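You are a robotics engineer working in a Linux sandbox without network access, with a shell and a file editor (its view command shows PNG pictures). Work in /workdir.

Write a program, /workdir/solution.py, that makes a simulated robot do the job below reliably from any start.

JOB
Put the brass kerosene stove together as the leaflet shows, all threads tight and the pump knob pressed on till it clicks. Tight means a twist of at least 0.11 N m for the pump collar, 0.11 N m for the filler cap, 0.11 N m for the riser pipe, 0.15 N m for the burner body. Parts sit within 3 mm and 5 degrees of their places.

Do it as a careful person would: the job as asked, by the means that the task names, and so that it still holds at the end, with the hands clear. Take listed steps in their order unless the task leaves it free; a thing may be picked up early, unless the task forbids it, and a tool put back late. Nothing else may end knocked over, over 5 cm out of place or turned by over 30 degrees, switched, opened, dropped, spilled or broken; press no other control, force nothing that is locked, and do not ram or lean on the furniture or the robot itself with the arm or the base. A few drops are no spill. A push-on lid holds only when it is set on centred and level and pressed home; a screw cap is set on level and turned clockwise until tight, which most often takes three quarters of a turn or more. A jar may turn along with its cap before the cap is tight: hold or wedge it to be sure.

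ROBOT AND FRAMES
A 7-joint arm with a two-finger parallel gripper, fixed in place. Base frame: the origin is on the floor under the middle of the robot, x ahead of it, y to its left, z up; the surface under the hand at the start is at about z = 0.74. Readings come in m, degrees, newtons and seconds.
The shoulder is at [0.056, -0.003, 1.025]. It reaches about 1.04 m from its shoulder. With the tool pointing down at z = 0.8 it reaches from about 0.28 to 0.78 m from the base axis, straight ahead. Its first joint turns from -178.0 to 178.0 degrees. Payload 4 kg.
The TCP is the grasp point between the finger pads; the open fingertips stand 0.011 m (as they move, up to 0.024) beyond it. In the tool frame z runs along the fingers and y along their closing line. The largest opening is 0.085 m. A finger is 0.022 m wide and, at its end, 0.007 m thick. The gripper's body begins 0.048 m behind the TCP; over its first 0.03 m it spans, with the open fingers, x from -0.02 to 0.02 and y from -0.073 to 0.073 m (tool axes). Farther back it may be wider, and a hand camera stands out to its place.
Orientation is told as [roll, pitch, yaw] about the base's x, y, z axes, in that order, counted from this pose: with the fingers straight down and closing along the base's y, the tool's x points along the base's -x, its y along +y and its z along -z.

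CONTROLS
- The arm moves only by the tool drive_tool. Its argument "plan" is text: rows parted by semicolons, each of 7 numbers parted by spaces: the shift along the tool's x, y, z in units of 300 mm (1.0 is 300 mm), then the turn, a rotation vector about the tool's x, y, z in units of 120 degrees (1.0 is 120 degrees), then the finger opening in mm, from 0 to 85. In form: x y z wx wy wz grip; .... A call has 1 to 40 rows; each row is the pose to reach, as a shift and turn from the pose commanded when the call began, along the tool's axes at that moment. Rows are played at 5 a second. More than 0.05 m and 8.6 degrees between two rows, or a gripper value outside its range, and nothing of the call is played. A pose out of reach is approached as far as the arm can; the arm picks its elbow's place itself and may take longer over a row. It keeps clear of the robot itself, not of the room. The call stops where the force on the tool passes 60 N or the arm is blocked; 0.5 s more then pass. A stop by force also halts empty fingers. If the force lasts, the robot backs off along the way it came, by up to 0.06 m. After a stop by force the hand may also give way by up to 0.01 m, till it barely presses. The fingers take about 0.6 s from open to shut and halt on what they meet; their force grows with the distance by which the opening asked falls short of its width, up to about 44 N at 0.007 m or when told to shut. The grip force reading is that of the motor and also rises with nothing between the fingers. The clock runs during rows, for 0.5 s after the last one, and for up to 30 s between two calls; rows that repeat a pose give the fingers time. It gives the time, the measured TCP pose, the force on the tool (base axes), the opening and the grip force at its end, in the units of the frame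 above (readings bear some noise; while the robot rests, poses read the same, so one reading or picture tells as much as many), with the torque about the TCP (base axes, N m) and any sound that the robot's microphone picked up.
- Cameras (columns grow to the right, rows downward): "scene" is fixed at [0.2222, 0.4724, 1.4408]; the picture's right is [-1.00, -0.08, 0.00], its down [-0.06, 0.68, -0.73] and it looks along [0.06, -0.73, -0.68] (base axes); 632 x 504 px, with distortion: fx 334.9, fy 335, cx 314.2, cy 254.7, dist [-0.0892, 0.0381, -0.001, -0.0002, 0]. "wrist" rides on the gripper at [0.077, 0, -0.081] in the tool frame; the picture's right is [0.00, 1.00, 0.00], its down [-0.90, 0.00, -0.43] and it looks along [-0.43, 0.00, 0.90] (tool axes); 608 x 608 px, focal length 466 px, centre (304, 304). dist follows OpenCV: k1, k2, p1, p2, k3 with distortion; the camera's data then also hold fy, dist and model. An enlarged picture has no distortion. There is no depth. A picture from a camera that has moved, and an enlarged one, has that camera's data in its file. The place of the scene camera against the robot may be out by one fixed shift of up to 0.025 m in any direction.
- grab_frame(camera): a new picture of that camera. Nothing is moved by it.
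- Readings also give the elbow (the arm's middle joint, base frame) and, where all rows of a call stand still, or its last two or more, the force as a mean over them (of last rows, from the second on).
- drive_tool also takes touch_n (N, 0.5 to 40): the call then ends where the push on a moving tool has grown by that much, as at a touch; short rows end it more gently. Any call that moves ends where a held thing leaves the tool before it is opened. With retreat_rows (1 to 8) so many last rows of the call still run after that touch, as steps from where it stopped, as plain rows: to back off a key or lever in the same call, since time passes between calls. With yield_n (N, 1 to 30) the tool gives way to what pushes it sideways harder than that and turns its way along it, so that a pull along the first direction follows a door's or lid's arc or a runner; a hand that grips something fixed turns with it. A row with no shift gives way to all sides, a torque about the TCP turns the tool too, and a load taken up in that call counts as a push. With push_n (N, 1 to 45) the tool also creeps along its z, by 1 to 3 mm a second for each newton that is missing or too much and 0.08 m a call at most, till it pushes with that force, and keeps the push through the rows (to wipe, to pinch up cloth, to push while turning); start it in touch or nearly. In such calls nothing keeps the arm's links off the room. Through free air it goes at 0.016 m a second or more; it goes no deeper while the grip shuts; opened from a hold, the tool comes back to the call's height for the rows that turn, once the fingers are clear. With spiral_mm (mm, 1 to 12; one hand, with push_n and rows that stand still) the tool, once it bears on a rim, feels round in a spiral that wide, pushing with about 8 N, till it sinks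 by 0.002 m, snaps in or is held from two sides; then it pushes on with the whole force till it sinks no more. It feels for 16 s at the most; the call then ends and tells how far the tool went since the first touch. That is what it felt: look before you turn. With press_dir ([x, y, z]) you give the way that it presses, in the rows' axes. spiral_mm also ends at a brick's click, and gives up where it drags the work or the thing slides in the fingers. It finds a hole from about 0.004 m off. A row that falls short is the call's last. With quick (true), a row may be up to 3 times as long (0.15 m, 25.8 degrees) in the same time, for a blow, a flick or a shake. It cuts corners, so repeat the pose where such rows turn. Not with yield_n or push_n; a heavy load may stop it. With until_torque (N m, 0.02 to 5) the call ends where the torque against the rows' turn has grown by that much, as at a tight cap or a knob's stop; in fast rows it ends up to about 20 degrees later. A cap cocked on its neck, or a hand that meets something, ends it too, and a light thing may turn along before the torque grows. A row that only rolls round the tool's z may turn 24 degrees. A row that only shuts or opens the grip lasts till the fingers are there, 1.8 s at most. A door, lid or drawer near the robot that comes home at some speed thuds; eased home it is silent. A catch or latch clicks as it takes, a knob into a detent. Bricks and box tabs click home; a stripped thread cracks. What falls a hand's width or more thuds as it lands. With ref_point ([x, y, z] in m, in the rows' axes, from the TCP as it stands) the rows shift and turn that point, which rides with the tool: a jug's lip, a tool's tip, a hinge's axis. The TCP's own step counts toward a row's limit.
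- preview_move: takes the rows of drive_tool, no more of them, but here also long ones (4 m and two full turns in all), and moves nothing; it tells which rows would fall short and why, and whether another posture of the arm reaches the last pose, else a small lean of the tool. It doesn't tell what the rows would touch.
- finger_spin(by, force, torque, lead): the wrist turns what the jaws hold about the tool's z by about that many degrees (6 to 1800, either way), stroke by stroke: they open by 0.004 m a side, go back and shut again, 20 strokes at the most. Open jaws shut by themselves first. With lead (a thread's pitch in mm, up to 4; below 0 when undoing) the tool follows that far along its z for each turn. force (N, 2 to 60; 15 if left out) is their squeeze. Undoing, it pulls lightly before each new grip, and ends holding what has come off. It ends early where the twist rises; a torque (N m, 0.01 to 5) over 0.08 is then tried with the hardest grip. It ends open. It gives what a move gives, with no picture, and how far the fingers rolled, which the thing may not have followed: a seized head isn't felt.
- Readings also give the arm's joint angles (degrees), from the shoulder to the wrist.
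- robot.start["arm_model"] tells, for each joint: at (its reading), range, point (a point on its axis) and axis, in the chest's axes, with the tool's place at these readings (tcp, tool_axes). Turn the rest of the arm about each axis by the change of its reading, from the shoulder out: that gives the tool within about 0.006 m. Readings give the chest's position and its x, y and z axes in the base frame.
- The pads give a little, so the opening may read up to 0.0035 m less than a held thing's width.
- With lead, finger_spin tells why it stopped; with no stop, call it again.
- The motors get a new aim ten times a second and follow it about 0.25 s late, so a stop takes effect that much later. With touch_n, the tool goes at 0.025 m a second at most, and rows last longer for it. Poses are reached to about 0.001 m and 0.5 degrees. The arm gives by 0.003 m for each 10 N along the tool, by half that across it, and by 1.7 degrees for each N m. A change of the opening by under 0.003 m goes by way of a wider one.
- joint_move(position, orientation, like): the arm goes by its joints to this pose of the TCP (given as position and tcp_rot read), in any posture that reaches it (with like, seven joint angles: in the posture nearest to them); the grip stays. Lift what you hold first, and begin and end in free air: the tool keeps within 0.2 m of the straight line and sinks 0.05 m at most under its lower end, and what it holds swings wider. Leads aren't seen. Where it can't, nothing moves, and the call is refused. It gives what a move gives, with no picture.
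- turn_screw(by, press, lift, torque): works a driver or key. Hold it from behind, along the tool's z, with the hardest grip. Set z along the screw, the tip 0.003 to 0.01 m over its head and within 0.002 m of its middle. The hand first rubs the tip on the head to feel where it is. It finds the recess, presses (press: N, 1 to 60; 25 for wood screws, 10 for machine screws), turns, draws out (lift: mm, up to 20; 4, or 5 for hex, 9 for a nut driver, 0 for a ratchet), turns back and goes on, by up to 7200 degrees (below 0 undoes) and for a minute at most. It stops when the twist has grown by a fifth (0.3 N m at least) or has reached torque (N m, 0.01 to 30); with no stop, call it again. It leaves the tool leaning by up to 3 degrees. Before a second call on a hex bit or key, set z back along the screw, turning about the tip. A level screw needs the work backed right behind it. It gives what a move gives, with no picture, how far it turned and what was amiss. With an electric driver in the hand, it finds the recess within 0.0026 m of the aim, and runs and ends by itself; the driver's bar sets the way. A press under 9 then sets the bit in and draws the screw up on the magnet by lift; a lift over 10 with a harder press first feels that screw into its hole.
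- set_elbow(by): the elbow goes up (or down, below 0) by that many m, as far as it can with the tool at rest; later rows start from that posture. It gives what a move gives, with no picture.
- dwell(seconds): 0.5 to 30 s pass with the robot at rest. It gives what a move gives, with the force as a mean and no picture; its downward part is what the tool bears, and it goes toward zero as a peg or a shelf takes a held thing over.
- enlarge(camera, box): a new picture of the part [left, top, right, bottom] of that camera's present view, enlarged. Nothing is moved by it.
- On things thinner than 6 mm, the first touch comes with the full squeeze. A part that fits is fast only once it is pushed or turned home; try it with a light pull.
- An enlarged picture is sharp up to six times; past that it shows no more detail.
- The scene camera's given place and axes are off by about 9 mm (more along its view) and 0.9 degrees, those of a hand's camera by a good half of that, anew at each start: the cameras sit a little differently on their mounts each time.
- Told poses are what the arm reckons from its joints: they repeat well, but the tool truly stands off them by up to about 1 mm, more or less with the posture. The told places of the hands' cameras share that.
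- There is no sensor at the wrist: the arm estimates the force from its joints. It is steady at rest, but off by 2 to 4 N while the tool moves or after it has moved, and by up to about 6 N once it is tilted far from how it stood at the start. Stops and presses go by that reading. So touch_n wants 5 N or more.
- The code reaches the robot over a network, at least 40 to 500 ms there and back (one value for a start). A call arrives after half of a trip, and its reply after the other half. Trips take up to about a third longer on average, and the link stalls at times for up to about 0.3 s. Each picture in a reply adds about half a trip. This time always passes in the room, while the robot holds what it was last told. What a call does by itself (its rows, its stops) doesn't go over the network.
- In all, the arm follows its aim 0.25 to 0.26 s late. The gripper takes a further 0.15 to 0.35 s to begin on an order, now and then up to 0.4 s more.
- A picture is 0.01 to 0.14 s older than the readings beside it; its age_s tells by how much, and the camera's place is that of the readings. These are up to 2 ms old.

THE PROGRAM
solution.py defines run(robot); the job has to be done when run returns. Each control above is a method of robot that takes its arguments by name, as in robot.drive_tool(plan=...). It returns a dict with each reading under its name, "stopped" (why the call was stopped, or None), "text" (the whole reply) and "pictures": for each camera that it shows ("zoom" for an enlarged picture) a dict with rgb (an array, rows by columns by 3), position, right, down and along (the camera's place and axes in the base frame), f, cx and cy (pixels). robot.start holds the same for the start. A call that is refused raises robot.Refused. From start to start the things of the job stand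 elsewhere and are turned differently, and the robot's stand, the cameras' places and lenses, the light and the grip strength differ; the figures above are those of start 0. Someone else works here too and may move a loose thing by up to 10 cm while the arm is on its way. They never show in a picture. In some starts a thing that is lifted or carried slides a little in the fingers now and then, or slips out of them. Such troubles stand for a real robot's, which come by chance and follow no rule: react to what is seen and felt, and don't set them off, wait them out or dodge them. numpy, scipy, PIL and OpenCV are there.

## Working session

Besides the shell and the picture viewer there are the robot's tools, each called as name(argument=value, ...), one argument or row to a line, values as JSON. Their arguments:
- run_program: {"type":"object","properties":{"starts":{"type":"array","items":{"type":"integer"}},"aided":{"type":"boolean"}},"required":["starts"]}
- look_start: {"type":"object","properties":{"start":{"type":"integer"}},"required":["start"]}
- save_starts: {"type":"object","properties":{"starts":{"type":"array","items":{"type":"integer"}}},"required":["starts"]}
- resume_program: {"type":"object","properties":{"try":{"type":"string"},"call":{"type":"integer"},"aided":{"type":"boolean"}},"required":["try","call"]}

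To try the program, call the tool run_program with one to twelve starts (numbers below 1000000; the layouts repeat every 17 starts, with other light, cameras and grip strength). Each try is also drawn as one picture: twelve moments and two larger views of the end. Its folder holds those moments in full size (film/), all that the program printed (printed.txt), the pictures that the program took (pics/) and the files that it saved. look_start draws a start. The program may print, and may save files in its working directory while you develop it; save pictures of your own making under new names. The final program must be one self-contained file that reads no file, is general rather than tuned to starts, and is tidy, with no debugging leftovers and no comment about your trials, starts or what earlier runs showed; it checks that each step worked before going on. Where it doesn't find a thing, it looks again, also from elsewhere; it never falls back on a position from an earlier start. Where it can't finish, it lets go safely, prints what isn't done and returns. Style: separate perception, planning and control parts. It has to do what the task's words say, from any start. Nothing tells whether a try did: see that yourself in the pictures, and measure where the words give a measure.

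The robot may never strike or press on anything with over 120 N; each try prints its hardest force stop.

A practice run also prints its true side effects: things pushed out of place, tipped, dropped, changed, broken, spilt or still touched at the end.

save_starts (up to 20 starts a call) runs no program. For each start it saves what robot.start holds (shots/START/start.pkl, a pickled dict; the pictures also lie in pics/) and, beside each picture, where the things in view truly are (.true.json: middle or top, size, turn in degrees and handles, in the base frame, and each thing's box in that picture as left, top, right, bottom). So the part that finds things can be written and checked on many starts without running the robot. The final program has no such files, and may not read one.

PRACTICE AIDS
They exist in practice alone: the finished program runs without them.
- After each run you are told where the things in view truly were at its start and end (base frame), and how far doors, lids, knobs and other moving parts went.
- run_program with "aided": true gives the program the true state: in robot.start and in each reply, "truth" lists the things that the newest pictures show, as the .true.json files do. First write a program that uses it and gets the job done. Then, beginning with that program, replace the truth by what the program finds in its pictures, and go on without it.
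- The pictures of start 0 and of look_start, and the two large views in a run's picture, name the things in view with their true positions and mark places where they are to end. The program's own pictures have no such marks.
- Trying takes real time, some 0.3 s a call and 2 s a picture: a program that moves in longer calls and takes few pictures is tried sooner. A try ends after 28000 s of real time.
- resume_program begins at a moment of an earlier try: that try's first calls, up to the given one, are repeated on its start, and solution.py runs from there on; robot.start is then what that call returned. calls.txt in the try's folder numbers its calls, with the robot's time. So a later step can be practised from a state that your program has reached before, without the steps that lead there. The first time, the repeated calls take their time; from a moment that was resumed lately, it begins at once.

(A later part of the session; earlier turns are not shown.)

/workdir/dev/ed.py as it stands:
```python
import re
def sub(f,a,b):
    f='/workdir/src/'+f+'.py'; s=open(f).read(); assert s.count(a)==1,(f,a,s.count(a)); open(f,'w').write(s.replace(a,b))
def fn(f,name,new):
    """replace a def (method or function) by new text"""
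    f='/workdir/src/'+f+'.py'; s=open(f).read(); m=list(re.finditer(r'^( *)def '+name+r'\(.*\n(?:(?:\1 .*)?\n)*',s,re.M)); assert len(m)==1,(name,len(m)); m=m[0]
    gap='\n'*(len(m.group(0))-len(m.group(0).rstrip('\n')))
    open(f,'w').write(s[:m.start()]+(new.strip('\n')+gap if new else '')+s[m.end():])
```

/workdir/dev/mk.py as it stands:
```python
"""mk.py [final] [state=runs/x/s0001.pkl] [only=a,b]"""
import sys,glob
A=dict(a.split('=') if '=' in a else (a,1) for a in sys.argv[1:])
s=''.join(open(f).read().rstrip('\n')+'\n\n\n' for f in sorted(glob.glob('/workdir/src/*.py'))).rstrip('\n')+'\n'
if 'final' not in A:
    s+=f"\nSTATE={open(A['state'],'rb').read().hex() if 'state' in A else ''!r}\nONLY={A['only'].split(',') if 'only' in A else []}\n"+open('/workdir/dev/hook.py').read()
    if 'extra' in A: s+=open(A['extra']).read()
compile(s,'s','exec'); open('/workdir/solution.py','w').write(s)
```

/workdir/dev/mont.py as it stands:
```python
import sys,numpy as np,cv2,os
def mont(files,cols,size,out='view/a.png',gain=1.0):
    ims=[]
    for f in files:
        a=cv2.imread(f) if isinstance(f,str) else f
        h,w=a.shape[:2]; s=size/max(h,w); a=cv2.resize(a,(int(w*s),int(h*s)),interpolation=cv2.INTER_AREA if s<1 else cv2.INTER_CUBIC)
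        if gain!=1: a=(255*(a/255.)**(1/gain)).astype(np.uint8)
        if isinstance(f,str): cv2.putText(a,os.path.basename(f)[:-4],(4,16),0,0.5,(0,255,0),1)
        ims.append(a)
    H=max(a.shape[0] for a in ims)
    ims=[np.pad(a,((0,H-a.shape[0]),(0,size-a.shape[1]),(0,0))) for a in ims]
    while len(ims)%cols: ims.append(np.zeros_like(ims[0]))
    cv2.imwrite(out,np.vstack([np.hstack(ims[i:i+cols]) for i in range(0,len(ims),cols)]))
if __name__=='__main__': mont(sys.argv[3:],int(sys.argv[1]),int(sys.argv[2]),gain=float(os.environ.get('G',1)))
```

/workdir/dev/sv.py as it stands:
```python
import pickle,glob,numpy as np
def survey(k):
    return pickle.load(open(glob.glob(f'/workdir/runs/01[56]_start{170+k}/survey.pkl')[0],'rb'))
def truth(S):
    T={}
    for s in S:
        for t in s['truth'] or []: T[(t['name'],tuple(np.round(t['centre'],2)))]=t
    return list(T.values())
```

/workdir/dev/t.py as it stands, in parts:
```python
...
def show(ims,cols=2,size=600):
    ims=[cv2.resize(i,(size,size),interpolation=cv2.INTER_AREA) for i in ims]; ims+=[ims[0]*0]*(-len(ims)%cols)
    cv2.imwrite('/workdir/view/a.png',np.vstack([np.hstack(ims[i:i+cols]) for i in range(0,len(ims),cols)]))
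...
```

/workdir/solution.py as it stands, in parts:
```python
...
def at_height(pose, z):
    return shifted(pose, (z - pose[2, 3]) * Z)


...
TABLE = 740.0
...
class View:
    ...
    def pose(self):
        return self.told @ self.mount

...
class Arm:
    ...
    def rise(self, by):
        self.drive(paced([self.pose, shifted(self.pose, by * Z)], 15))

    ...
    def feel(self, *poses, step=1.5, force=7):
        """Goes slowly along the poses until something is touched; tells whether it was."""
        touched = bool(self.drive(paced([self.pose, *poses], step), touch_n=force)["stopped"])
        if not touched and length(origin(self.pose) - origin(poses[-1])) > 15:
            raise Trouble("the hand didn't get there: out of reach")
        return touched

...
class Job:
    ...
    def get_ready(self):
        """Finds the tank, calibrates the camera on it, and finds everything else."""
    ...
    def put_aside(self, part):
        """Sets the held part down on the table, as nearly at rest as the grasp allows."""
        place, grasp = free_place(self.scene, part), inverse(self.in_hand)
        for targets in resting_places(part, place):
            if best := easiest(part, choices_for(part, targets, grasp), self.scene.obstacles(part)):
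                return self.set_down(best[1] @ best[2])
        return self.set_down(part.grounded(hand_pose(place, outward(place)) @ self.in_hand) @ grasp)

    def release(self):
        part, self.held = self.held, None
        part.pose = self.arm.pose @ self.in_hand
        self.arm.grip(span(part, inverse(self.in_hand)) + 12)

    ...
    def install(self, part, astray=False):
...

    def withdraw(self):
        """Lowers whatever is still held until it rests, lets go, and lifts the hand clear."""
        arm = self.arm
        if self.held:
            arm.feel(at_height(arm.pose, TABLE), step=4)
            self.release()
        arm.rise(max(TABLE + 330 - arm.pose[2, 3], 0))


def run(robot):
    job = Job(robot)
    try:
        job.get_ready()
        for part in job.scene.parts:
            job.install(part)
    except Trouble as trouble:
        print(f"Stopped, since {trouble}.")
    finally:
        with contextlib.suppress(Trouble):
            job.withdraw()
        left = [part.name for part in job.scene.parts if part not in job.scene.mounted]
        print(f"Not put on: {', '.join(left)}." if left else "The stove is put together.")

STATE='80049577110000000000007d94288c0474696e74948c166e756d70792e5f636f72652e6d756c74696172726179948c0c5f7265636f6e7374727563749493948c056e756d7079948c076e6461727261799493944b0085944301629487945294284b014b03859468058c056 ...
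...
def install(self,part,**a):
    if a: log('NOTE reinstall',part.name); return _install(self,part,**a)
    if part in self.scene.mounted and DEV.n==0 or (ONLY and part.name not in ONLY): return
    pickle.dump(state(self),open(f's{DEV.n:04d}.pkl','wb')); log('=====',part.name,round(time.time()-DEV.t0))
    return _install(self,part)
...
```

```bash
cd /workdir && tail -22 runs/038_start215/log.txt | cut -c1-170; grep -n "nudge" -A8 runs/038_start215/log.txt | cut -c1-150 | head -20
```

```text
436    . drive  2717.4 [ 425.1 -128.   962.9] [  0.   -0.3 164.4] F [ 0.5 -0.4 -2.1] w 37.1 j [-2.  3.] 
437    . drive {'touch_n': 15} 2718.8 [ 427.1 -127.9  951.9] [ -0.1   0.2 164.4] F [-1.9 -1.2 -0.3] w 37.1 j [-2.  3.] 
439  < track_held burner body True [ 427.4 -127.4  908.7] d [-0.8  0.8 -1.2] sup 0.64 v[439] err [-0.7  0.8 -0.8] tilt 0.4/0 0.2s
439  < track tank True [ 444.5 -132.8  740. ] d [0.2 0.2 0. ] sup 0.75 v[438, 439] err [-1.9 -0.5  1.5] tilt 0.0/0 0.4s
439 > lower burner body
440    . drive  2722.3 [ 444.7 -133.4  951. ] [  0.   -0.2 164.3] F [-3.2  1.4 -2.4] w 37.1 j [-2.  3.] 
441    . drive {'touch_n': 7} 2724.8 [ 444.8 -133.2  926. ] [ -0.6  -0.2 164.4] F [ 0.1 -0.8  3.5] w 37.1 j [-2.  4.] 
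442    . drive  2726.1 [ 444.8 -133.3  926. ] [ -0.7  -0.2 164.4] F [0.  0.6 4.6] w 37.1 j [-2.  4.] 
443    . drive  2727.4 [ 444.3 -133.5  926. ] [ -0.7   0.1 164.4] F [1.5 0.1 3.6] w 37.1 j [-2.  4.] 
444    . drive {'touch_n': 7} 2729.1 [ 444.3 -133.7  926.1] [ -0.7  -0.1 164.4] F [ 1.  -0.5 -1.3] w 37.1 j [-2.  4.] ['stopped in row 4: touch']
445    . drive {'push_n': 10, 'spiral_mm': 3} 2746.6 [ 441.1 -134.4  926. ] [ -0.3   1.  163.2] F [ 2.3 -3.7  3.4] w 37.1 j [-1.  3.] ['the tool went since the first touc
446    . drive {'touch_n': 7} 2748.3 [ 441.  -134.4  925.9] [ -0.4   0.8 164.1] F [-0.5 -1.1 -1.6] w 37.1 j [-1.  4.] ['stopped in row 4: touch']
447    . drive {'push_n': 10, 'spiral_mm': 3} 2765.8 [ 441.9 -137.5  926.1] [ -0.6   1.4 163.1] F [2.9 2.1 5.1] w 37.1 j [-0.  4.] ['the tool went since the first touch: 
448    . drive {'touch_n': 7} 2767.6 [ 440.5 -136.6  926.2] [ -0.5   1.  163.9] F [-0.7  0.1 -0.4] w 37.1 j [-0.  4.] ['stopped in row 4: touch']
449    . drive {'touch_n': 9} 2769.8 [ 439.3 -136.2  942.3] [ -0.5   0.6 164. ] F [-0.5  2.6 -5.2] w 37.1 j [-0.  4.] 
449 TROUBLE in insert the burner body doesn't go onto its seat
449 > withdraw 
450    . drive {'touch_n': 7} 2772.0 [ 439.8 -136.9  926. ] [ -0.5   0.6 164. ] F [-0.7  1.  -1.7] w 37.1 j [-0.  5.] ['stopped in row 7: touch']
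450 > release 
451    . drive  2773.3 [ 439.9 -135.9  925.9] [ -0.5   0.6 164. ] F [-0.5 -0.1 -2.2] w 50.4 j [-0.  4.] 
452 TRUE MOVE burner body [0.438, -0.14, 0.904] [0.42, -0.115, 0.023] yaw 87.0 5.0 tilt 56
452    . drive  2776.2 [ 439.4 -135.7 1069.7] [ -0.5   0.7 164. ] F [-0.5  0.  -3.9] w 50.4 j [0. 4.] ['heard: thud, thud, thud, thud']
5:0 > nudge burner body
6-1    . drive  1151.9 [ 555.7 -126.   829. ] [ -0.3  -0.3 165.4] F [ 0.  -0.6 -2.3] w 0.0 j [3. 2.] 
7-2    . drive {'touch_n': 10} 1155.5 [ 555.8 -126.4  778.8] [  0.2   0.1 164.9] F [-0.1 -0.4 -0.5] w 0.0 j [3. 2.] 
8-3 TRUE MOVE burner body [0.544, -0.164, 0.757] [0.532, -0.195, 0.757] yaw -9.0 -12.0 tilt 63
9-3    . drive {'touch_n': 7} 1159.8 [ 539.6 -173.7  781. ] [  0.1   0.2 164.8] F [1.5 2.8 3.4] w 0.0 j [2. 7.] 
10-4 TRUE MOVE burner body [0.532, -0.195, 0.757] [0.528, -0.196, 0.757] yaw -12.0 -11.0 tilt 65
11-4    . drive  1161.7 [ 539.1 -174.8  849.3] [  0.2   0.2 164.9] F [ 1.7  0.2 -3.5] w 0.0 j [3. 6.] 
12-4 TROUBLE in approach the hand can't get at the burner body
13-4 > recover burner body
```

```bash
cd /workdir && export OMP_NUM_THREADS=1 && python3 - <<'E'
import sys; sys.path.append('dev')
from ed import *
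fn('60_job','withdraw','''
    def withdraw(self):
        """Puts whatever is still held on the table, or else lowers it till it rests, and lifts the hand clear."""
        arm = self.arm
        if self.held:
            with contextlib.suppress(Trouble):
                self.put_aside(self.held)
        if self.held:
            arm.feel(at_height(arm.pose, TABLE), step=4)
            self.release()
        arm.rise(max(TABLE + 330 - arm.pose[2, 3], 0))
''')
fn('60_job','run','''
def run(robot):
    job = Job(robot)
    try:
        job.get_ready()
        for part in job.scene.parts:
            job.install(part)
    except Exception as error:
        print(f"Stopped: {error}.")
    with contextlib.suppress(Trouble):
        job.withdraw()
    left = [part.name for part in job.scene.parts if part not in job.scene.mounted]
    print(f"Not put on: {', '.join(left)}." if left else "The stove is put together.")
''')
E
python3 dev/mk.py final; wc solution.py; tail -30 solution.py
```

```text
 1826 10864 88527 solution.py
                return
            except Trouble as trouble:
                print(f"Trouble with the {part.name}: {trouble}.")
                astray = True
        raise Trouble(f"the {part.name} couldn't be put on")

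    def withdraw(self):
        """Puts whatever is still held on the table, or else lowers it till it rests, and lifts the hand clear."""
        arm = self.arm
        if self.held:
            with contextlib.suppress(Trouble):
                self.put_aside(self.held)
        if self.held:
            arm.feel(at_height(arm.pose, TABLE), step=4)
            self.release()
        arm.rise(max(TABLE + 330 - arm.pose[2, 3], 0))


def run(robot):
    job = Job(robot)
    try:
        job.get_ready()
        for part in job.scene.parts:
            job.install(part)
    except Exception as error:
        print(f"Stopped: {error}.")
    with contextlib.suppress(Trouble):
        job.withdraw()
    left = [part.name for part in job.scene.parts if part not in job.scene.mounted]
    print(f"Not put on: {', '.join(left)}." if left else "The stove is put together.")
```

run_program(
  starts=[301,302,303,304,305,306],
)

```text
start 301: the program ran to its end; ended at 157 s after 70 calls; force stops 0; side effects: none; picture: runs/039_start301/film.png
truly, at the start (base frame, m): stove tank middle [0.483, -0.287, 0.803], turned 0.0 degrees; pump rod middle [0.51, -0.079, 0.79], turned -124.0 degrees; spirit cup middle [0.315, -0.258, 0.747], turned 90.0 degrees; burner thimble middle [0.327, -0.48, 0.748], turned -106.0 degrees; flame cap middle [0.295, -0.107, 0.752], turned 61.0 degrees; wind shield middle [0.391, -0.065, 0.765], turned 126.0 degrees; stove leg middle [0.536, -0.041, 0.835], turned -124.0 degrees; stove leg middle [0.561, -0.004, 0.835], turned -124.0 degrees; stove leg middle [0.586, 0.033, 0.835], turned -124.0 degrees; pan ring middle [0.612, -0.599, 0.75], turned -117.0 degrees; filler cap middle [0.381, -0.422, 0.75], turned 115.0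 degrees; riser pipe middle [0.485, -0.116, 0.809], turned -124.0 degrees; pump collar middle [0.547, -0.433, 0.748], turned 125.0 degrees; burner body middle [0.402, -0.682, 0.761], turned 9.0 degrees; pump knob middle [0.42, -0.506, 0.753], turned -46.0 degrees
truly, at the end (base frame, m): stove tank middle [0.483, -0.287, 0.803], turned 0.0 degrees; pump rod middle [0.51, -0.079, 0.79], turned -124.0 degrees; spirit cup middle [0.315, -0.258, 0.747], turned 90.0 degrees; burner thimble middle [0.327, -0.48, 0.748], turned -106.0 degrees; flame cap middle [0.295, -0.107, 0.752], turned 61.0 degrees; stove leg middle [0.536, -0.041, 0.835], turned -124.0 degrees; stove leg middle [0.561, -0.004, 0.835], turned -124.0 degrees; pan ring middle [0.612, -0.599, 0.75], turned -117.0 degrees; filler cap middle [0.381, -0.422, 0.75], turned 115.0 degrees; riser pipe middle [0.485, -0.116, 0.809], turned -124.0 degrees; pump collar middle [0.547, -0.433, 0.748], turned 125.0 degrees; burner body middle [0.402, -0.682, 0.761], turned 9.0 degrees; pump knob middle [0.42, -0.506, 0.753], turned -46.0 degrees
Stopped: the tank isn't to be seen.
Not put on: filler cap, riser pipe, pump rod, pump collar, spirit cup, burner body, burner thimble, flame cap, wind shield, pump knob, stove leg, stove leg, stove leg, pan ring.

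start 302: the program ran to its end; ended at 929 s after 318 calls; force stops 0; side effects: none; picture: runs/039_start302/film.png
truly, at the start (base frame, m): stove tank middle [0.555, 0.426, 0.803], turned -139.0 degrees; pump rod middle [0.368, 0.53, 0.79], turned -53.0 degrees; spirit cup middle [0.586, 0.237, 0.747], turned 16.0 degrees; burner thimble middle [0.494, 0.26, 0.748], turned 56.0 degrees; flame cap middle [0.461, 0.579, 0.752], turned -4.0 degrees; wind shield middle [0.351, 0.37, 0.765], turned 68.0 degrees; stove leg middle [0.341, 0.566, 0.835], turned -53.0 degrees; stove leg middle [0.314, 0.602, 0.835], turned -53.0 degrees; stove leg middle [0.287, 0.638, 0.835], turned -53.0 degrees; pan ring middle [0.788, 0.193, 0.75], turned -38.0 degrees; filler cap middle [0.686, 0.297, 0.75], turned 41.0 degrees; riser pipe middle [0.395, 0.494, 0.809], turned -53.0 degrees; pump collar middle [0.422, 0.319, 0.748], turned 31.0 degrees; burner body middle [0.627, 0.025, 0.761], turned 92.0 degrees; pump knob middle [0.558, 0.083, 0.753], turned 66.0 degrees; peg block middle [0.341, 0.566, 0.764], turned 127.0 degrees
truly, at the end (base frame, m): stove tank middle [0.555, 0.426, 0.803], turned -139.0 degrees; pump rod middle [0.505, 0.406, 0.853], turned -101.0 degrees; spirit cup middle [0.563, 0.417, 0.867], turned 38.0 degrees; flame cap middle [0.563, 0.418, 0.908], turned -23.0 degrees; wind shield middle [0.562, 0.417, 0.895], turned 59.0 degrees; stove leg middle [0.501, 0.487, 0.851], turned -69.0 degrees; stove leg middle [0.532, 0.328, 0.851], turned -89.0 degrees; stove leg middle [0.655, 0.434, 0.851], turned -79.0 degrees; pan ring middle [0.559, 0.407, 0.937], turned -19.0 degrees; filler cap middle [0.581, 0.472, 0.826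], turned 51.0 degrees; riser pipe middle [0.563, 0.417, 0.844], turned -78.0 degrees; pump collar middle [0.506, 0.406, 0.863], turned 64.0 degrees; burner body middle [0.563, 0.417, 0.885], turned 115.0 degrees; pump knob middle [0.505, 0.406, 0.9], turned 97.0 degrees; leaflet middle [0.608, 0.685, 0.873], turned -47.0 degrees; peg block middle [0.34, 0.566, 0.764], turned 127.0 degrees
The stove is put together.

start 303: the program ran to its end; ended at 1073 s after 310 calls; force stops 0; side effects: none; picture: runs/039_start303/film.png
truly, at the start (base frame, m): stove tank middle [0.496, 0.223, 0.803], turned 141.0 degrees; pump rod middle [0.406, 0.446, 0.79], turned -57.0 degrees; spirit cup middle [0.731, 0.271, 0.747], turned -152.0 degrees; burner thimble middle [0.652, -0.046, 0.748], turned 124.0 degrees; flame cap middle [0.363, 0.303, 0.752], turned 91.0 degrees; wind shield middle [0.285, 0.391, 0.765], turned -144.0 degrees; stove leg middle [0.381, 0.483, 0.835], turned -57.0 degrees; stove leg middle [0.357, 0.521, 0.835], turned -57.0 degrees; stove leg middle [0.332, 0.559, 0.835], turned -57.0 degrees; pan ring middle [0.871, 0.119, 0.75], turned 160.0 degrees; filler cap middle [0.794, -0.048, 0.75], turned -119.0 degrees; riser pipe middle [0.43, 0.408, 0.809], turned -57.0 degrees; pump collar middle [0.623, 0.294, 0.748], turned 172.0 degrees; burner body middle [0.698, -0.091, 0.761], turned -58.0 degrees; pump knob middle [0.531, 0.049, 0.753], turned 0.0 degrees; peg block middle [0.381, 0.483, 0.764], turned 123.0 degrees
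truly, at the end (base frame, m): stove tank middle [0.496, 0.223, 0.803], turned 141.0 degrees; spirit cup middle [0.489, 0.214, 0.867], turned -113.0 degrees; flame cap middle [0.488, 0.213, 0.908], turned 72.0 degrees; wind shield middle [0.489, 0.214, 0.895], turned -173.0 degrees; stove leg middle [0.547, 0.287, 0.851], turned -89.0 degrees; stove leg middle [0.396, 0.228, 0.851], turned -89.0 degrees; stove leg middle [0.523, 0.126, 0.851], turned -109.0 degrees; pan ring middle [0.495, 0.221, 0.937], turned 141.0 degrees; filler cap middle [0.546, 0.205, 0.826], turned -95.0 degrees; riser pipe middle [0.489, 0.214, 0.844], turned -88.0 degrees; pump collar middle [0.468, 0.268, 0.863], turned 176.0 degrees; burner body middle [0.489, 0.214, 0.885], turned -45.0 degrees; pump knob middle [0.467, 0.268, 0.9], turned 80.0 degrees; leaflet middle [0.662, 0.554, 0.873], turned -46.0 degrees; peg block middle [0.38, 0.483, 0.764], turned 123.0 degrees
The stove is put together.

start 304: the program ran to its end; ended at 994 s after 325 calls; force stops 0; side effects: none; picture: runs/039_start304/film.png
truly, at the start (base frame, m): stove tank middle [0.457, 0.2, 0.803], turned 25.0 degrees; pump rod middle [0.369, 0.429, 0.79], turned -47.0 degrees; spirit cup middle [0.517, 0.391, 0.747], turned -172.0 degrees; burner thimble middle [0.64, 0.03, 0.748], turned 49.0 degrees; flame cap middle [0.424, 0.51, 0.752], turned 107.0 degrees; wind shield middle [0.242, 0.288, 0.765], turned -43.0 degrees; stove leg middle [0.338, 0.462, 0.835], turned -47.0 degrees; stove leg middle [0.307, 0.495, 0.835], turned -47.0 degrees; stove leg middle [0.276, 0.528, 0.835], turned -47.0 degrees; pan ring middle [0.828, 0.121, 0.75], turned -111.0 degrees; filler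 cap middle [0.705, -0.123, 0.75], turned -83.0 degrees; riser pipe middle [0.4, 0.397, 0.809], turned -47.0 degrees; pump collar middle [0.553, 0.0, 0.748], turned 25.0 degrees; burner body middle [0.562, -0.072, 0.761], turned 138.0 degrees; pump knob middle [0.78, -0.07, 0.753], turned -100.0 degrees; peg block middle [0.338, 0.462, 0.764], turned 133.0 degrees
truly, at the end (base frame, m): stove tank middle [0.457, 0.2, 0.803], turned 25.0 degrees; spirit cup middle [0.452, 0.21, 0.867], turned 172.0 degrees; flame cap middle [0.452, 0.21, 0.908], turned 83.0 degrees; wind shield middle [0.452, 0.21, 0.895], turned -77.0 degrees; stove leg middle [0.492, 0.125, 0.851], turned -85.0 degrees; stove leg middle [0.506, 0.287, 0.851], turned -84.0 degrees; stove leg middle [0.358, 0.218, 0.851], turned -75.0 degrees; pan ring middle [0.442, 0.211, 0.937], turned -94.0 degrees; filler cap middle [0.419, 0.162, 0.826], turned -43.0 degrees; riser pipe middle [0.452, 0.21, 0.844], turned -93.0 degrees; pump collar middle [0.509, 0.205, 0.863], turned 55.0 degrees; burner body middle [0.452, 0.21, 0.885], turned 147.0 degrees; pump knob middle [0.51, 0.205, 0.9], turned -65.0 degrees; peg block middle [0.338, 0.462, 0.764], turned 133.0 degrees
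The stove is put together.

start 305: the program ran to its end; ended at 947 s after 311 calls; force stops 0; side effects: none; picture: runs/039_start305/film.png
truly, at the start (base frame, m): stove tank middle [0.503, 0.215, 0.803], turned -138.0 degrees; pump rod middle [0.413, 0.4, 0.79], turned -26.0 degrees; spirit cup middle [0.618, 0.021, 0.747], turned 91.0 degrees; burner thimble middle [0.662, -0.134, 0.748], turned -140.0 degrees; flame cap middle [0.363, 0.15, 0.752], turned -135.0 degrees; wind shield middle [0.31, 0.266, 0.765], turned 136.0 degrees; stove leg middle [0.372, 0.42, 0.835], turned -26.0 degrees; stove leg middle [0.332, 0.44, 0.835], turned -26.0 degrees; stove leg middle [0.292, 0.46, 0.835], turned -26.0 degrees; pan ring middle [0.878, 0.111, 0.75], turned 123.0 degrees; filler cap middle [0.429, 0.071, 0.75], turned 100.0 degrees; riser pipe middle [0.453, 0.38, 0.809], turned -26.0 degrees; pump collar middle [0.631, 0.151, 0.748], turned 36.0 degrees; burner body middle [0.519, -0.034, 0.761], turned -86.0 degrees; pump knob middle [0.678, 0.256, 0.753], turned 74.0 degrees
truly, at the end (base frame, m): stove tank middle [0.503, 0.215, 0.803], turned -138.0 degrees; spirit cup middle [0.511, 0.207, 0.867], turned 114.0 degrees; flame cap middle [0.511, 0.206, 0.908], turned -113.0 degrees; wind shield middle [0.511, 0.206, 0.895], turned 108.0 degrees; stove leg middle [0.448, 0.276, 0.851], turned -47.0 degrees; stove leg middle [0.481, 0.117, 0.851], turned -67.0 degrees; stove leg middle [0.602, 0.226, 0.851], turned -68.0 degrees; pan ring middle [0.521, 0.209, 0.937], turned 102.0 degrees; filler cap middle [0.528, 0.262, 0.826], turned 122.0 degrees; riser pipe middle [0.511, 0.207, 0.844], turned -37.0 degrees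; pump collar middle [0.454, 0.195, 0.863], turned 68.0 degrees; burner body middle [0.511, 0.207, 0.885], turned -89.0 degrees; pump knob middle [0.453, 0.194, 0.9], turned 77.0 degrees; peg block middle [0.372, 0.42, 0.764], turned 154.0 degrees; leaflet middle [0.72, 0.454, 0.873], turned -40.0 degrees
The stove is put together.

start 306: the program ran to its end; ended at 1015 s after 330 calls; force stops 0; side effects: none; picture: runs/039_start306/film.png
truly, at the start (base frame, m): stove tank middle [0.318, -0.063, 0.803], turned 176.0 degrees; pump rod middle [0.429, 0.131, 0.79], turned -89.0 degrees; spirit cup middle [0.375, -0.29, 0.747], turned 86.0 degrees; burner thimble middle [0.28, -0.415, 0.748], turned -143.0 degrees; flame cap middle [0.527, 0.177, 0.752], turned 168.0 degrees; wind shield middle [0.285, 0.165, 0.765], turned -163.0 degrees; stove leg middle [0.428, 0.176, 0.835], turned -89.0 degrees; stove leg middle [0.427, 0.221, 0.835], turned -89.0 degrees; stove leg middle [0.426, 0.266, 0.835], turned -89.0 degrees; pan ring middle [0.611, -0.411, 0.75], turned 50.0 degrees; filler cap middle [0.306, -0.208, 0.75], turned 53.0 degrees; riser pipe middle [0.429, 0.086, 0.809], turned -89.0 degrees; pump collar middle [0.393, -0.212, 0.748], turned 27.0 degrees; burner body middle [0.547, -0.168, 0.761], turned -3.0 degrees; pump knob middle [0.421, -0.457, 0.753], turned 16.0 degrees; peg block middle [0.428, 0.176, 0.764], turned 91.0 degrees
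truly, at the end (base frame, m): stove tank middle [0.318, -0.063, 0.803], turned 177.0 degrees; spirit cup middle [0.318, -0.074, 0.867], turned 113.0 degrees; flame cap middle [0.318, -0.074, 0.908], turned 134.0 degrees; wind shield middle [0.318, -0.074, 0.895], turned 143.0 degrees; stove leg middle [0.323, 0.02, 0.851], turned -113.0 degrees; stove leg middle [0.233, -0.116, 0.851], turned -154.0 degrees; stove leg middle [0.395, -0.126, 0.851], turned -154.0 degrees; pan ring middle [0.326, -0.079, 0.937], turned 57.0 degrees; filler cap middle [0.369, -0.048, 0.826], turned 101.0 degrees; pump collar middle [0.269, -0.042, 0.863], turned 48.0 degrees; burner body middle [0.317, -0.074, 0.885], turned -23.0 degrees; pump knob middle [0.268, -0.042, 0.9], turned 53.0 degrees; peg block middle [0.428, 0.176, 0.764], turned 91.0 degrees
The stove is put together.
```

```bash
cd /workdir && export OMP_NUM_THREADS=1 && ls runs/039_start301 runs/039_start301/pics | head -60; head -30 runs/039_start301/calls.txt | cut -c1-250; cat runs/039_start301/pics/$(ls runs/039_start301/pics | grep json | sed -n 4p); python3 - <<'E'
exec(open('/workdir/dev/t.py').read())
F=sorted(glob.glob('runs/039_start301/pics/*wrist.png'))
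show([cv2.imread(f) for f in F[:12]],4,400)
E
```

```text
runs/039_start301:
calls.txt
film
film.png
pics
printed.txt
solution.py

runs/039_start301/pics:
000_scene.json
000_scene.png
000_wrist.json
000_wrist.png
004_wrist.json
004_wrist.png
006_wrist.json
006_wrist.png
009_wrist.json
009_wrist.png
011_wrist.json
011_wrist.png
014_wrist.json
014_wrist.png
016_wrist.json
016_wrist.png
018_wrist.json
018_wrist.png
021_wrist.json
021_wrist.png
023_wrist.json
023_wrist.png
025_wrist.json
025_wrist.png
028_wrist.json
028_wrist.png
032_wrist.json
032_wrist.png
034_wrist.json
034_wrist.png
037_wrist.json
037_wrist.png
039_wrist.json
039_wrist.png
042_wrist.json
042_wrist.png
044_wrist.json
044_wrist.png
046_wrist.json
046_wrist.png
049_wrist.json
049_wrist.png
051_wrist.json
051_wrist.png
053_wrist.json
053_wrist.png
056_wrist.json
056_wrist.png
060_wrist.json
060_wrist.png
062_wrist.json
1 1.8 s drive_tool
2 7.7 s joint_move
3 7.8 s grab_frame
4 10.3 s joint_move
5 10.3 s grab_frame
6 12.8 s joint_move
7 12.8 s grab_frame
8 15.3 s joint_move
9 15.3 s grab_frame
10 17.8 s joint_move
11 17.9 s grab_frame
12 19.6 s joint_move
13 19.7 s grab_frame
14 21.9 s joint_move
15 22.0 s grab_frame
16 24.2 s joint_move
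17 24.2 s grab_frame
18 26.4 s joint_move
19 26.5 s grab_frame
20 28.5 s joint_move
21 28.7 s grab_frame
22 30.8 s joint_move
23 30.8 s grab_frame
24 45.2 s drive_tool
25 46.9 s joint_move
26 46.9 s grab_frame
27 49.5 s joint_move
28 49.5 s grab_frame
29 52.0 s joint_move
30 52.0 s grab_frame
{"position": [0.4456, -0.1546, 1.2566], "right": [-0.3729, -0.9279, -0.0032], "down": [-0.9278, 0.3728, 0.0126], "along": [-0.0106, 0.0076, -0.9999], "f": 465.8, "cx": 304.0, "cy": 304.0, "age_s": 0.09}
```

View /workdir/view/a.png

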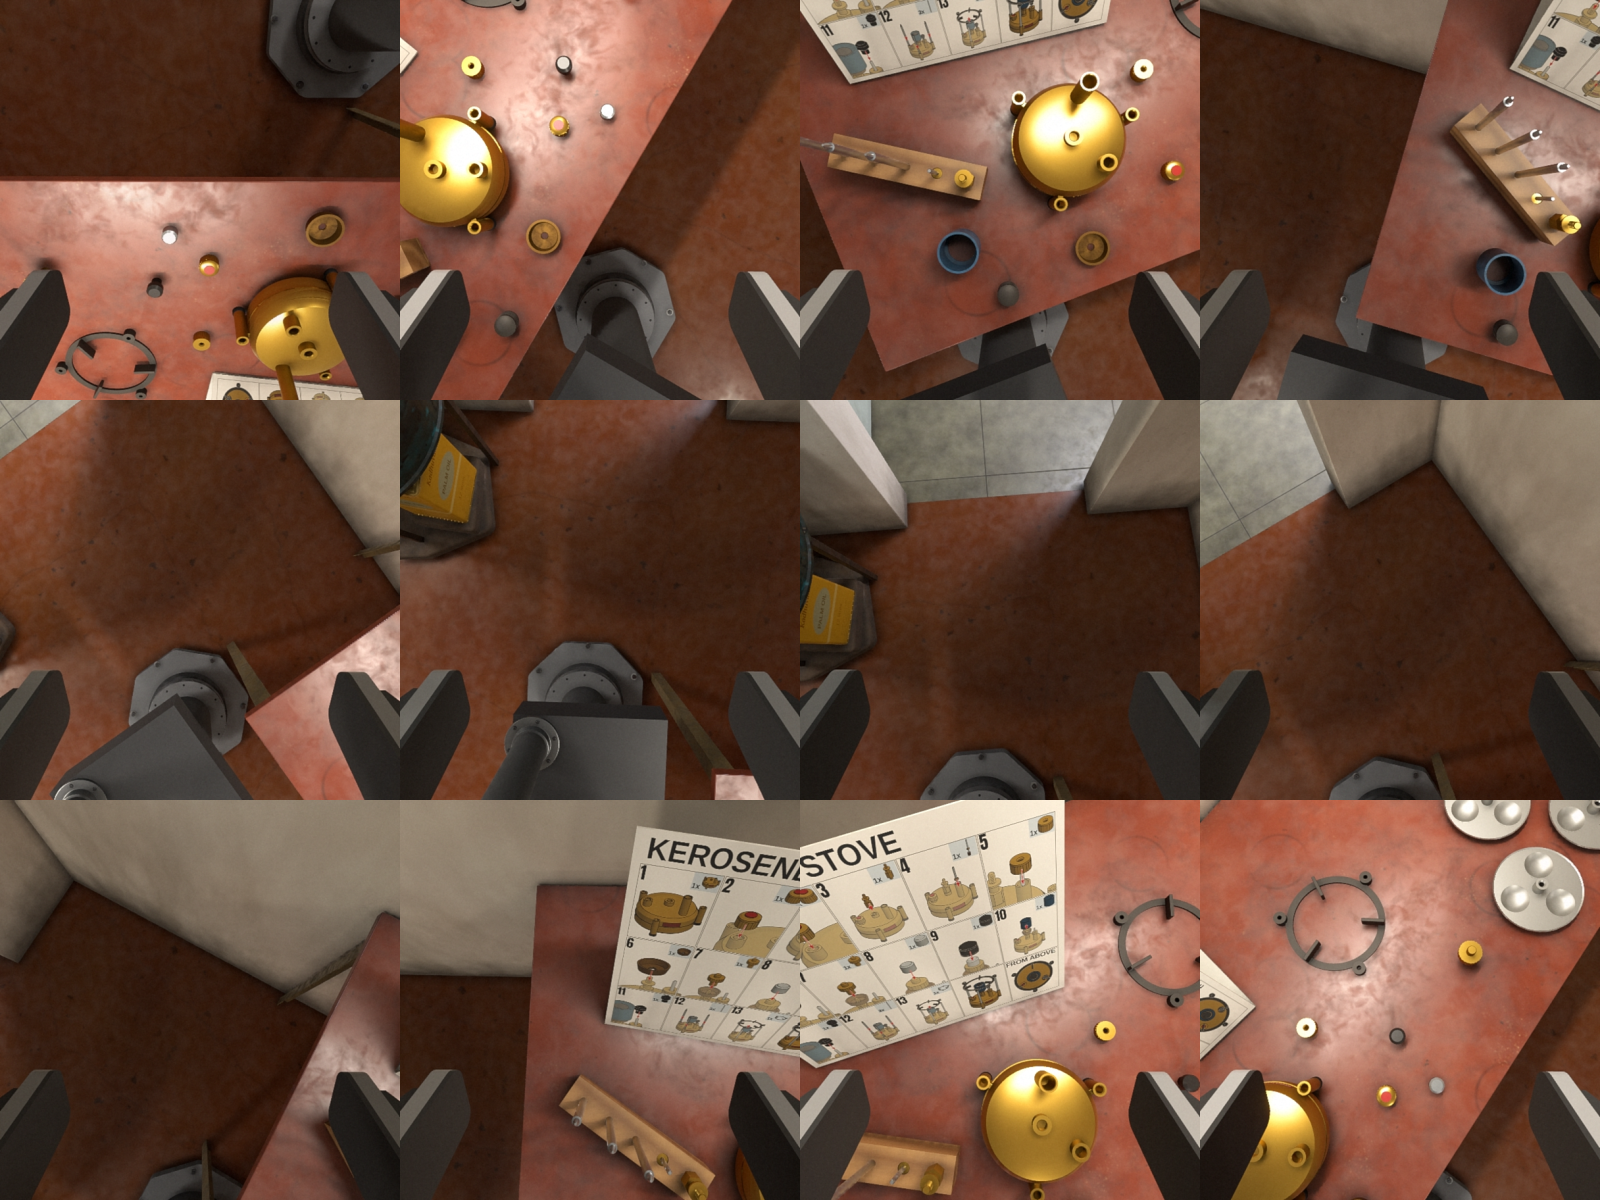

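```bash
cd /workdir && export OMP_NUM_THREADS=1 && python3 - <<'E'
exec(open('/workdir/dev/t.py').read())
ims=[cv2.imread(f'runs/039_start{k}/pics/000_wrist.png') for k in (301,302,303,304)]+[cv2.imread(f'runs/039_start{k}/pics/000_scene.png') for k in (301,302)]+[cv2.imread(f) for f in sorted(glob.glob('runs/039_start301/film/*'))[-2:]]
show(ims,4,450)
E
ls runs/039_start301/film; cat runs/039_start301/pics/000_wrist.json; cat runs/039_start302/pics/000_wrist.json
```

```text
00_0s.png
01_8s.png
02_18s.png
03_24s.png
04_45s.png
05_52s.png
06_64s.png
07_70s.png
08_108s.png
09_115s.png
10_157s.png
11_157s.png
{"position": [0.0784, -0.432, 1.1457], "right": [0.0009, 1.0, -0.0006], "down": [0.9023, -0.0006, 0.4311], "along": [0.4311, -0.0009, -0.9023], "f": 465.8, "cx": 304.0, "cy": 304.0, "age_s": 0.101}{"position": [0.0434, 0.4423, 1.1517], "right": [-0.0004, 1.0, -0.0013], "down": [0.9023, 0.0009, 0.4311], "along": [0.4311, -0.001, -0.9023], "f": 465.8, "cx": 304.0, "cy": 304.0, "age_s": 0.036}
```

View /workdir/view/a.png

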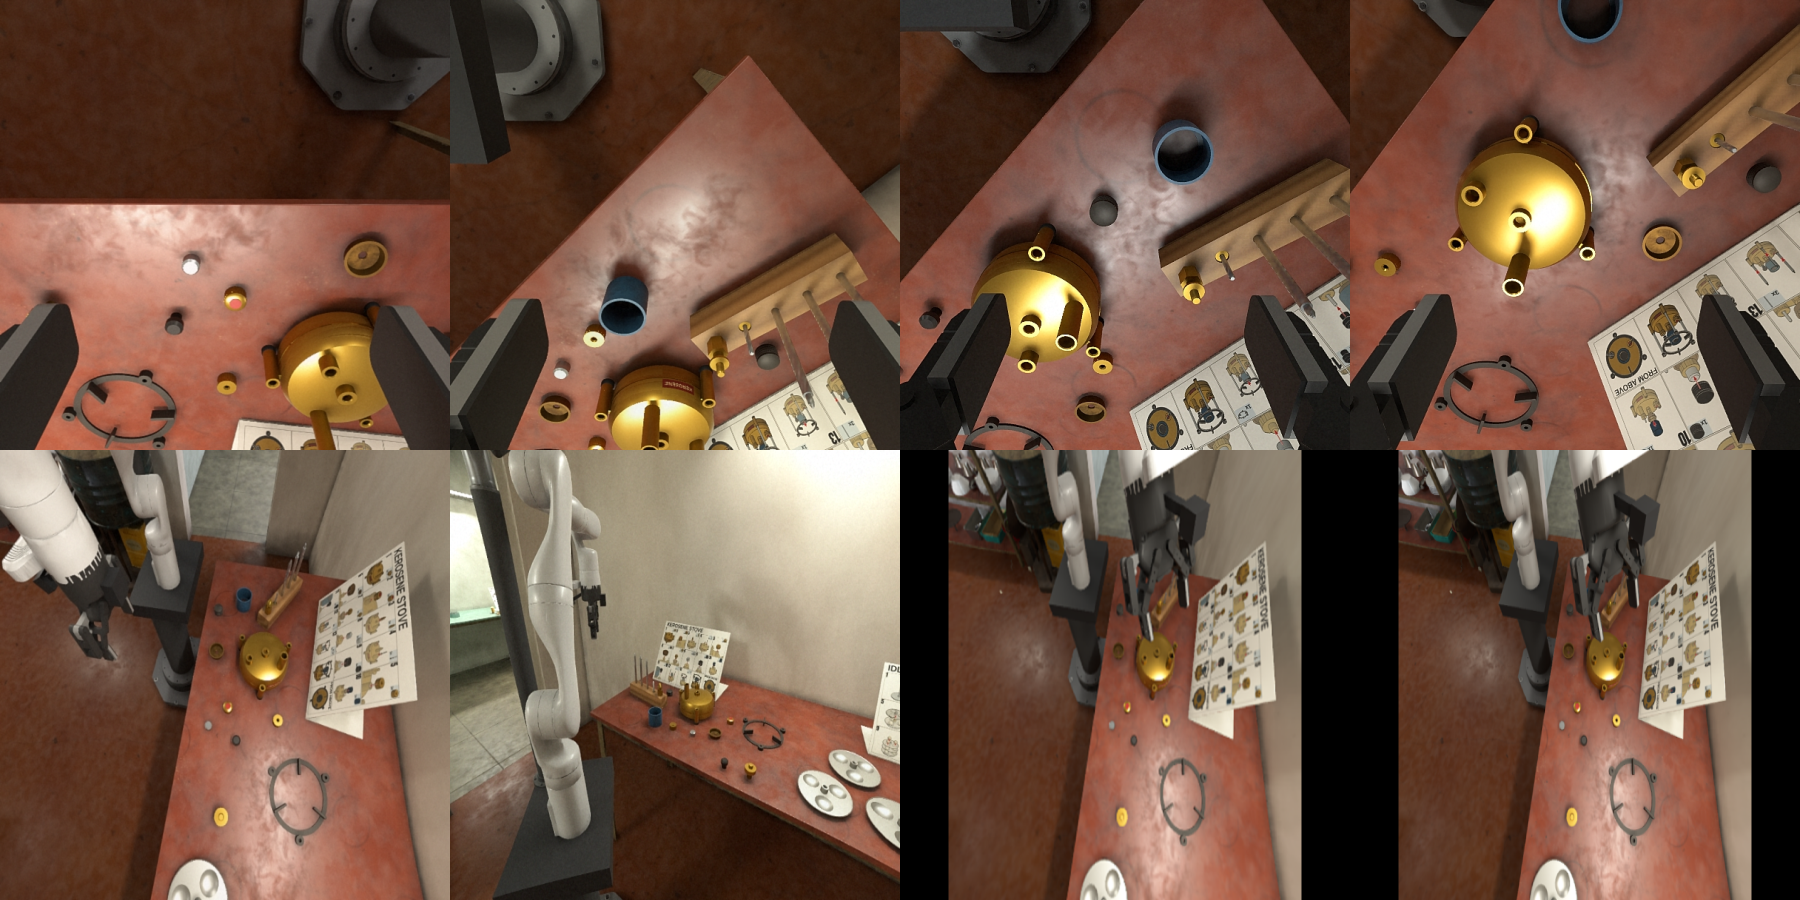

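save_starts(
  starts=[301,302,307,308,309,310,311,312,313,314,315,316,317,318,319,320,321,322,323,324],
)

```text
shots/301: start.pkl, pics/000_scene.true.json, pics/000_wrist.true.json
shots/302: start.pkl, pics/000_scene.true.json, pics/000_wrist.true.json
shots/307: start.pkl, pics/000_scene.true.json, pics/000_wrist.true.json
shots/308: start.pkl, pics/000_scene.true.json, pics/000_wrist.true.json
shots/309: start.pkl, pics/000_scene.true.json, pics/000_wrist.true.json
shots/310: start.pkl, pics/000_scene.true.json, pics/000_wrist.true.json
shots/311: start.pkl, pics/000_scene.true.json, pics/000_wrist.true.json
shots/312: start.pkl, pics/000_scene.true.json, pics/000_wrist.true.json
shots/313: start.pkl, pics/000_scene.true.json, pics/000_wrist.true.json
shots/314: start.pkl, pics/000_scene.true.json, pics/000_wrist.true.json
shots/315: start.pkl, pics/000_scene.true.json, pics/000_wrist.true.json
shots/316: start.pkl, pics/000_scene.true.json, pics/000_wrist.true.json
shots/317: start.pkl, pics/000_scene.true.json, pics/000_wrist.true.json
shots/318: start.pkl, pics/000_scene.true.json, pics/000_wrist.true.json
shots/319: start.pkl, pics/000_scene.true.json, pics/000_wrist.true.json
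shots/320: start.pkl, pics/000_scene.true.json, pics/000_wrist.true.json
shots/321: start.pkl, pics/000_scene.true.json, pics/000_wrist.true.json
shots/322: start.pkl, pics/000_scene.true.json, pics/000_wrist.true.json
shots/323: start.pkl, pics/000_scene.true.json, pics/000_wrist.true.json
shots/324: start.pkl, pics/000_scene.true.json, pics/000_wrist.true.json
```

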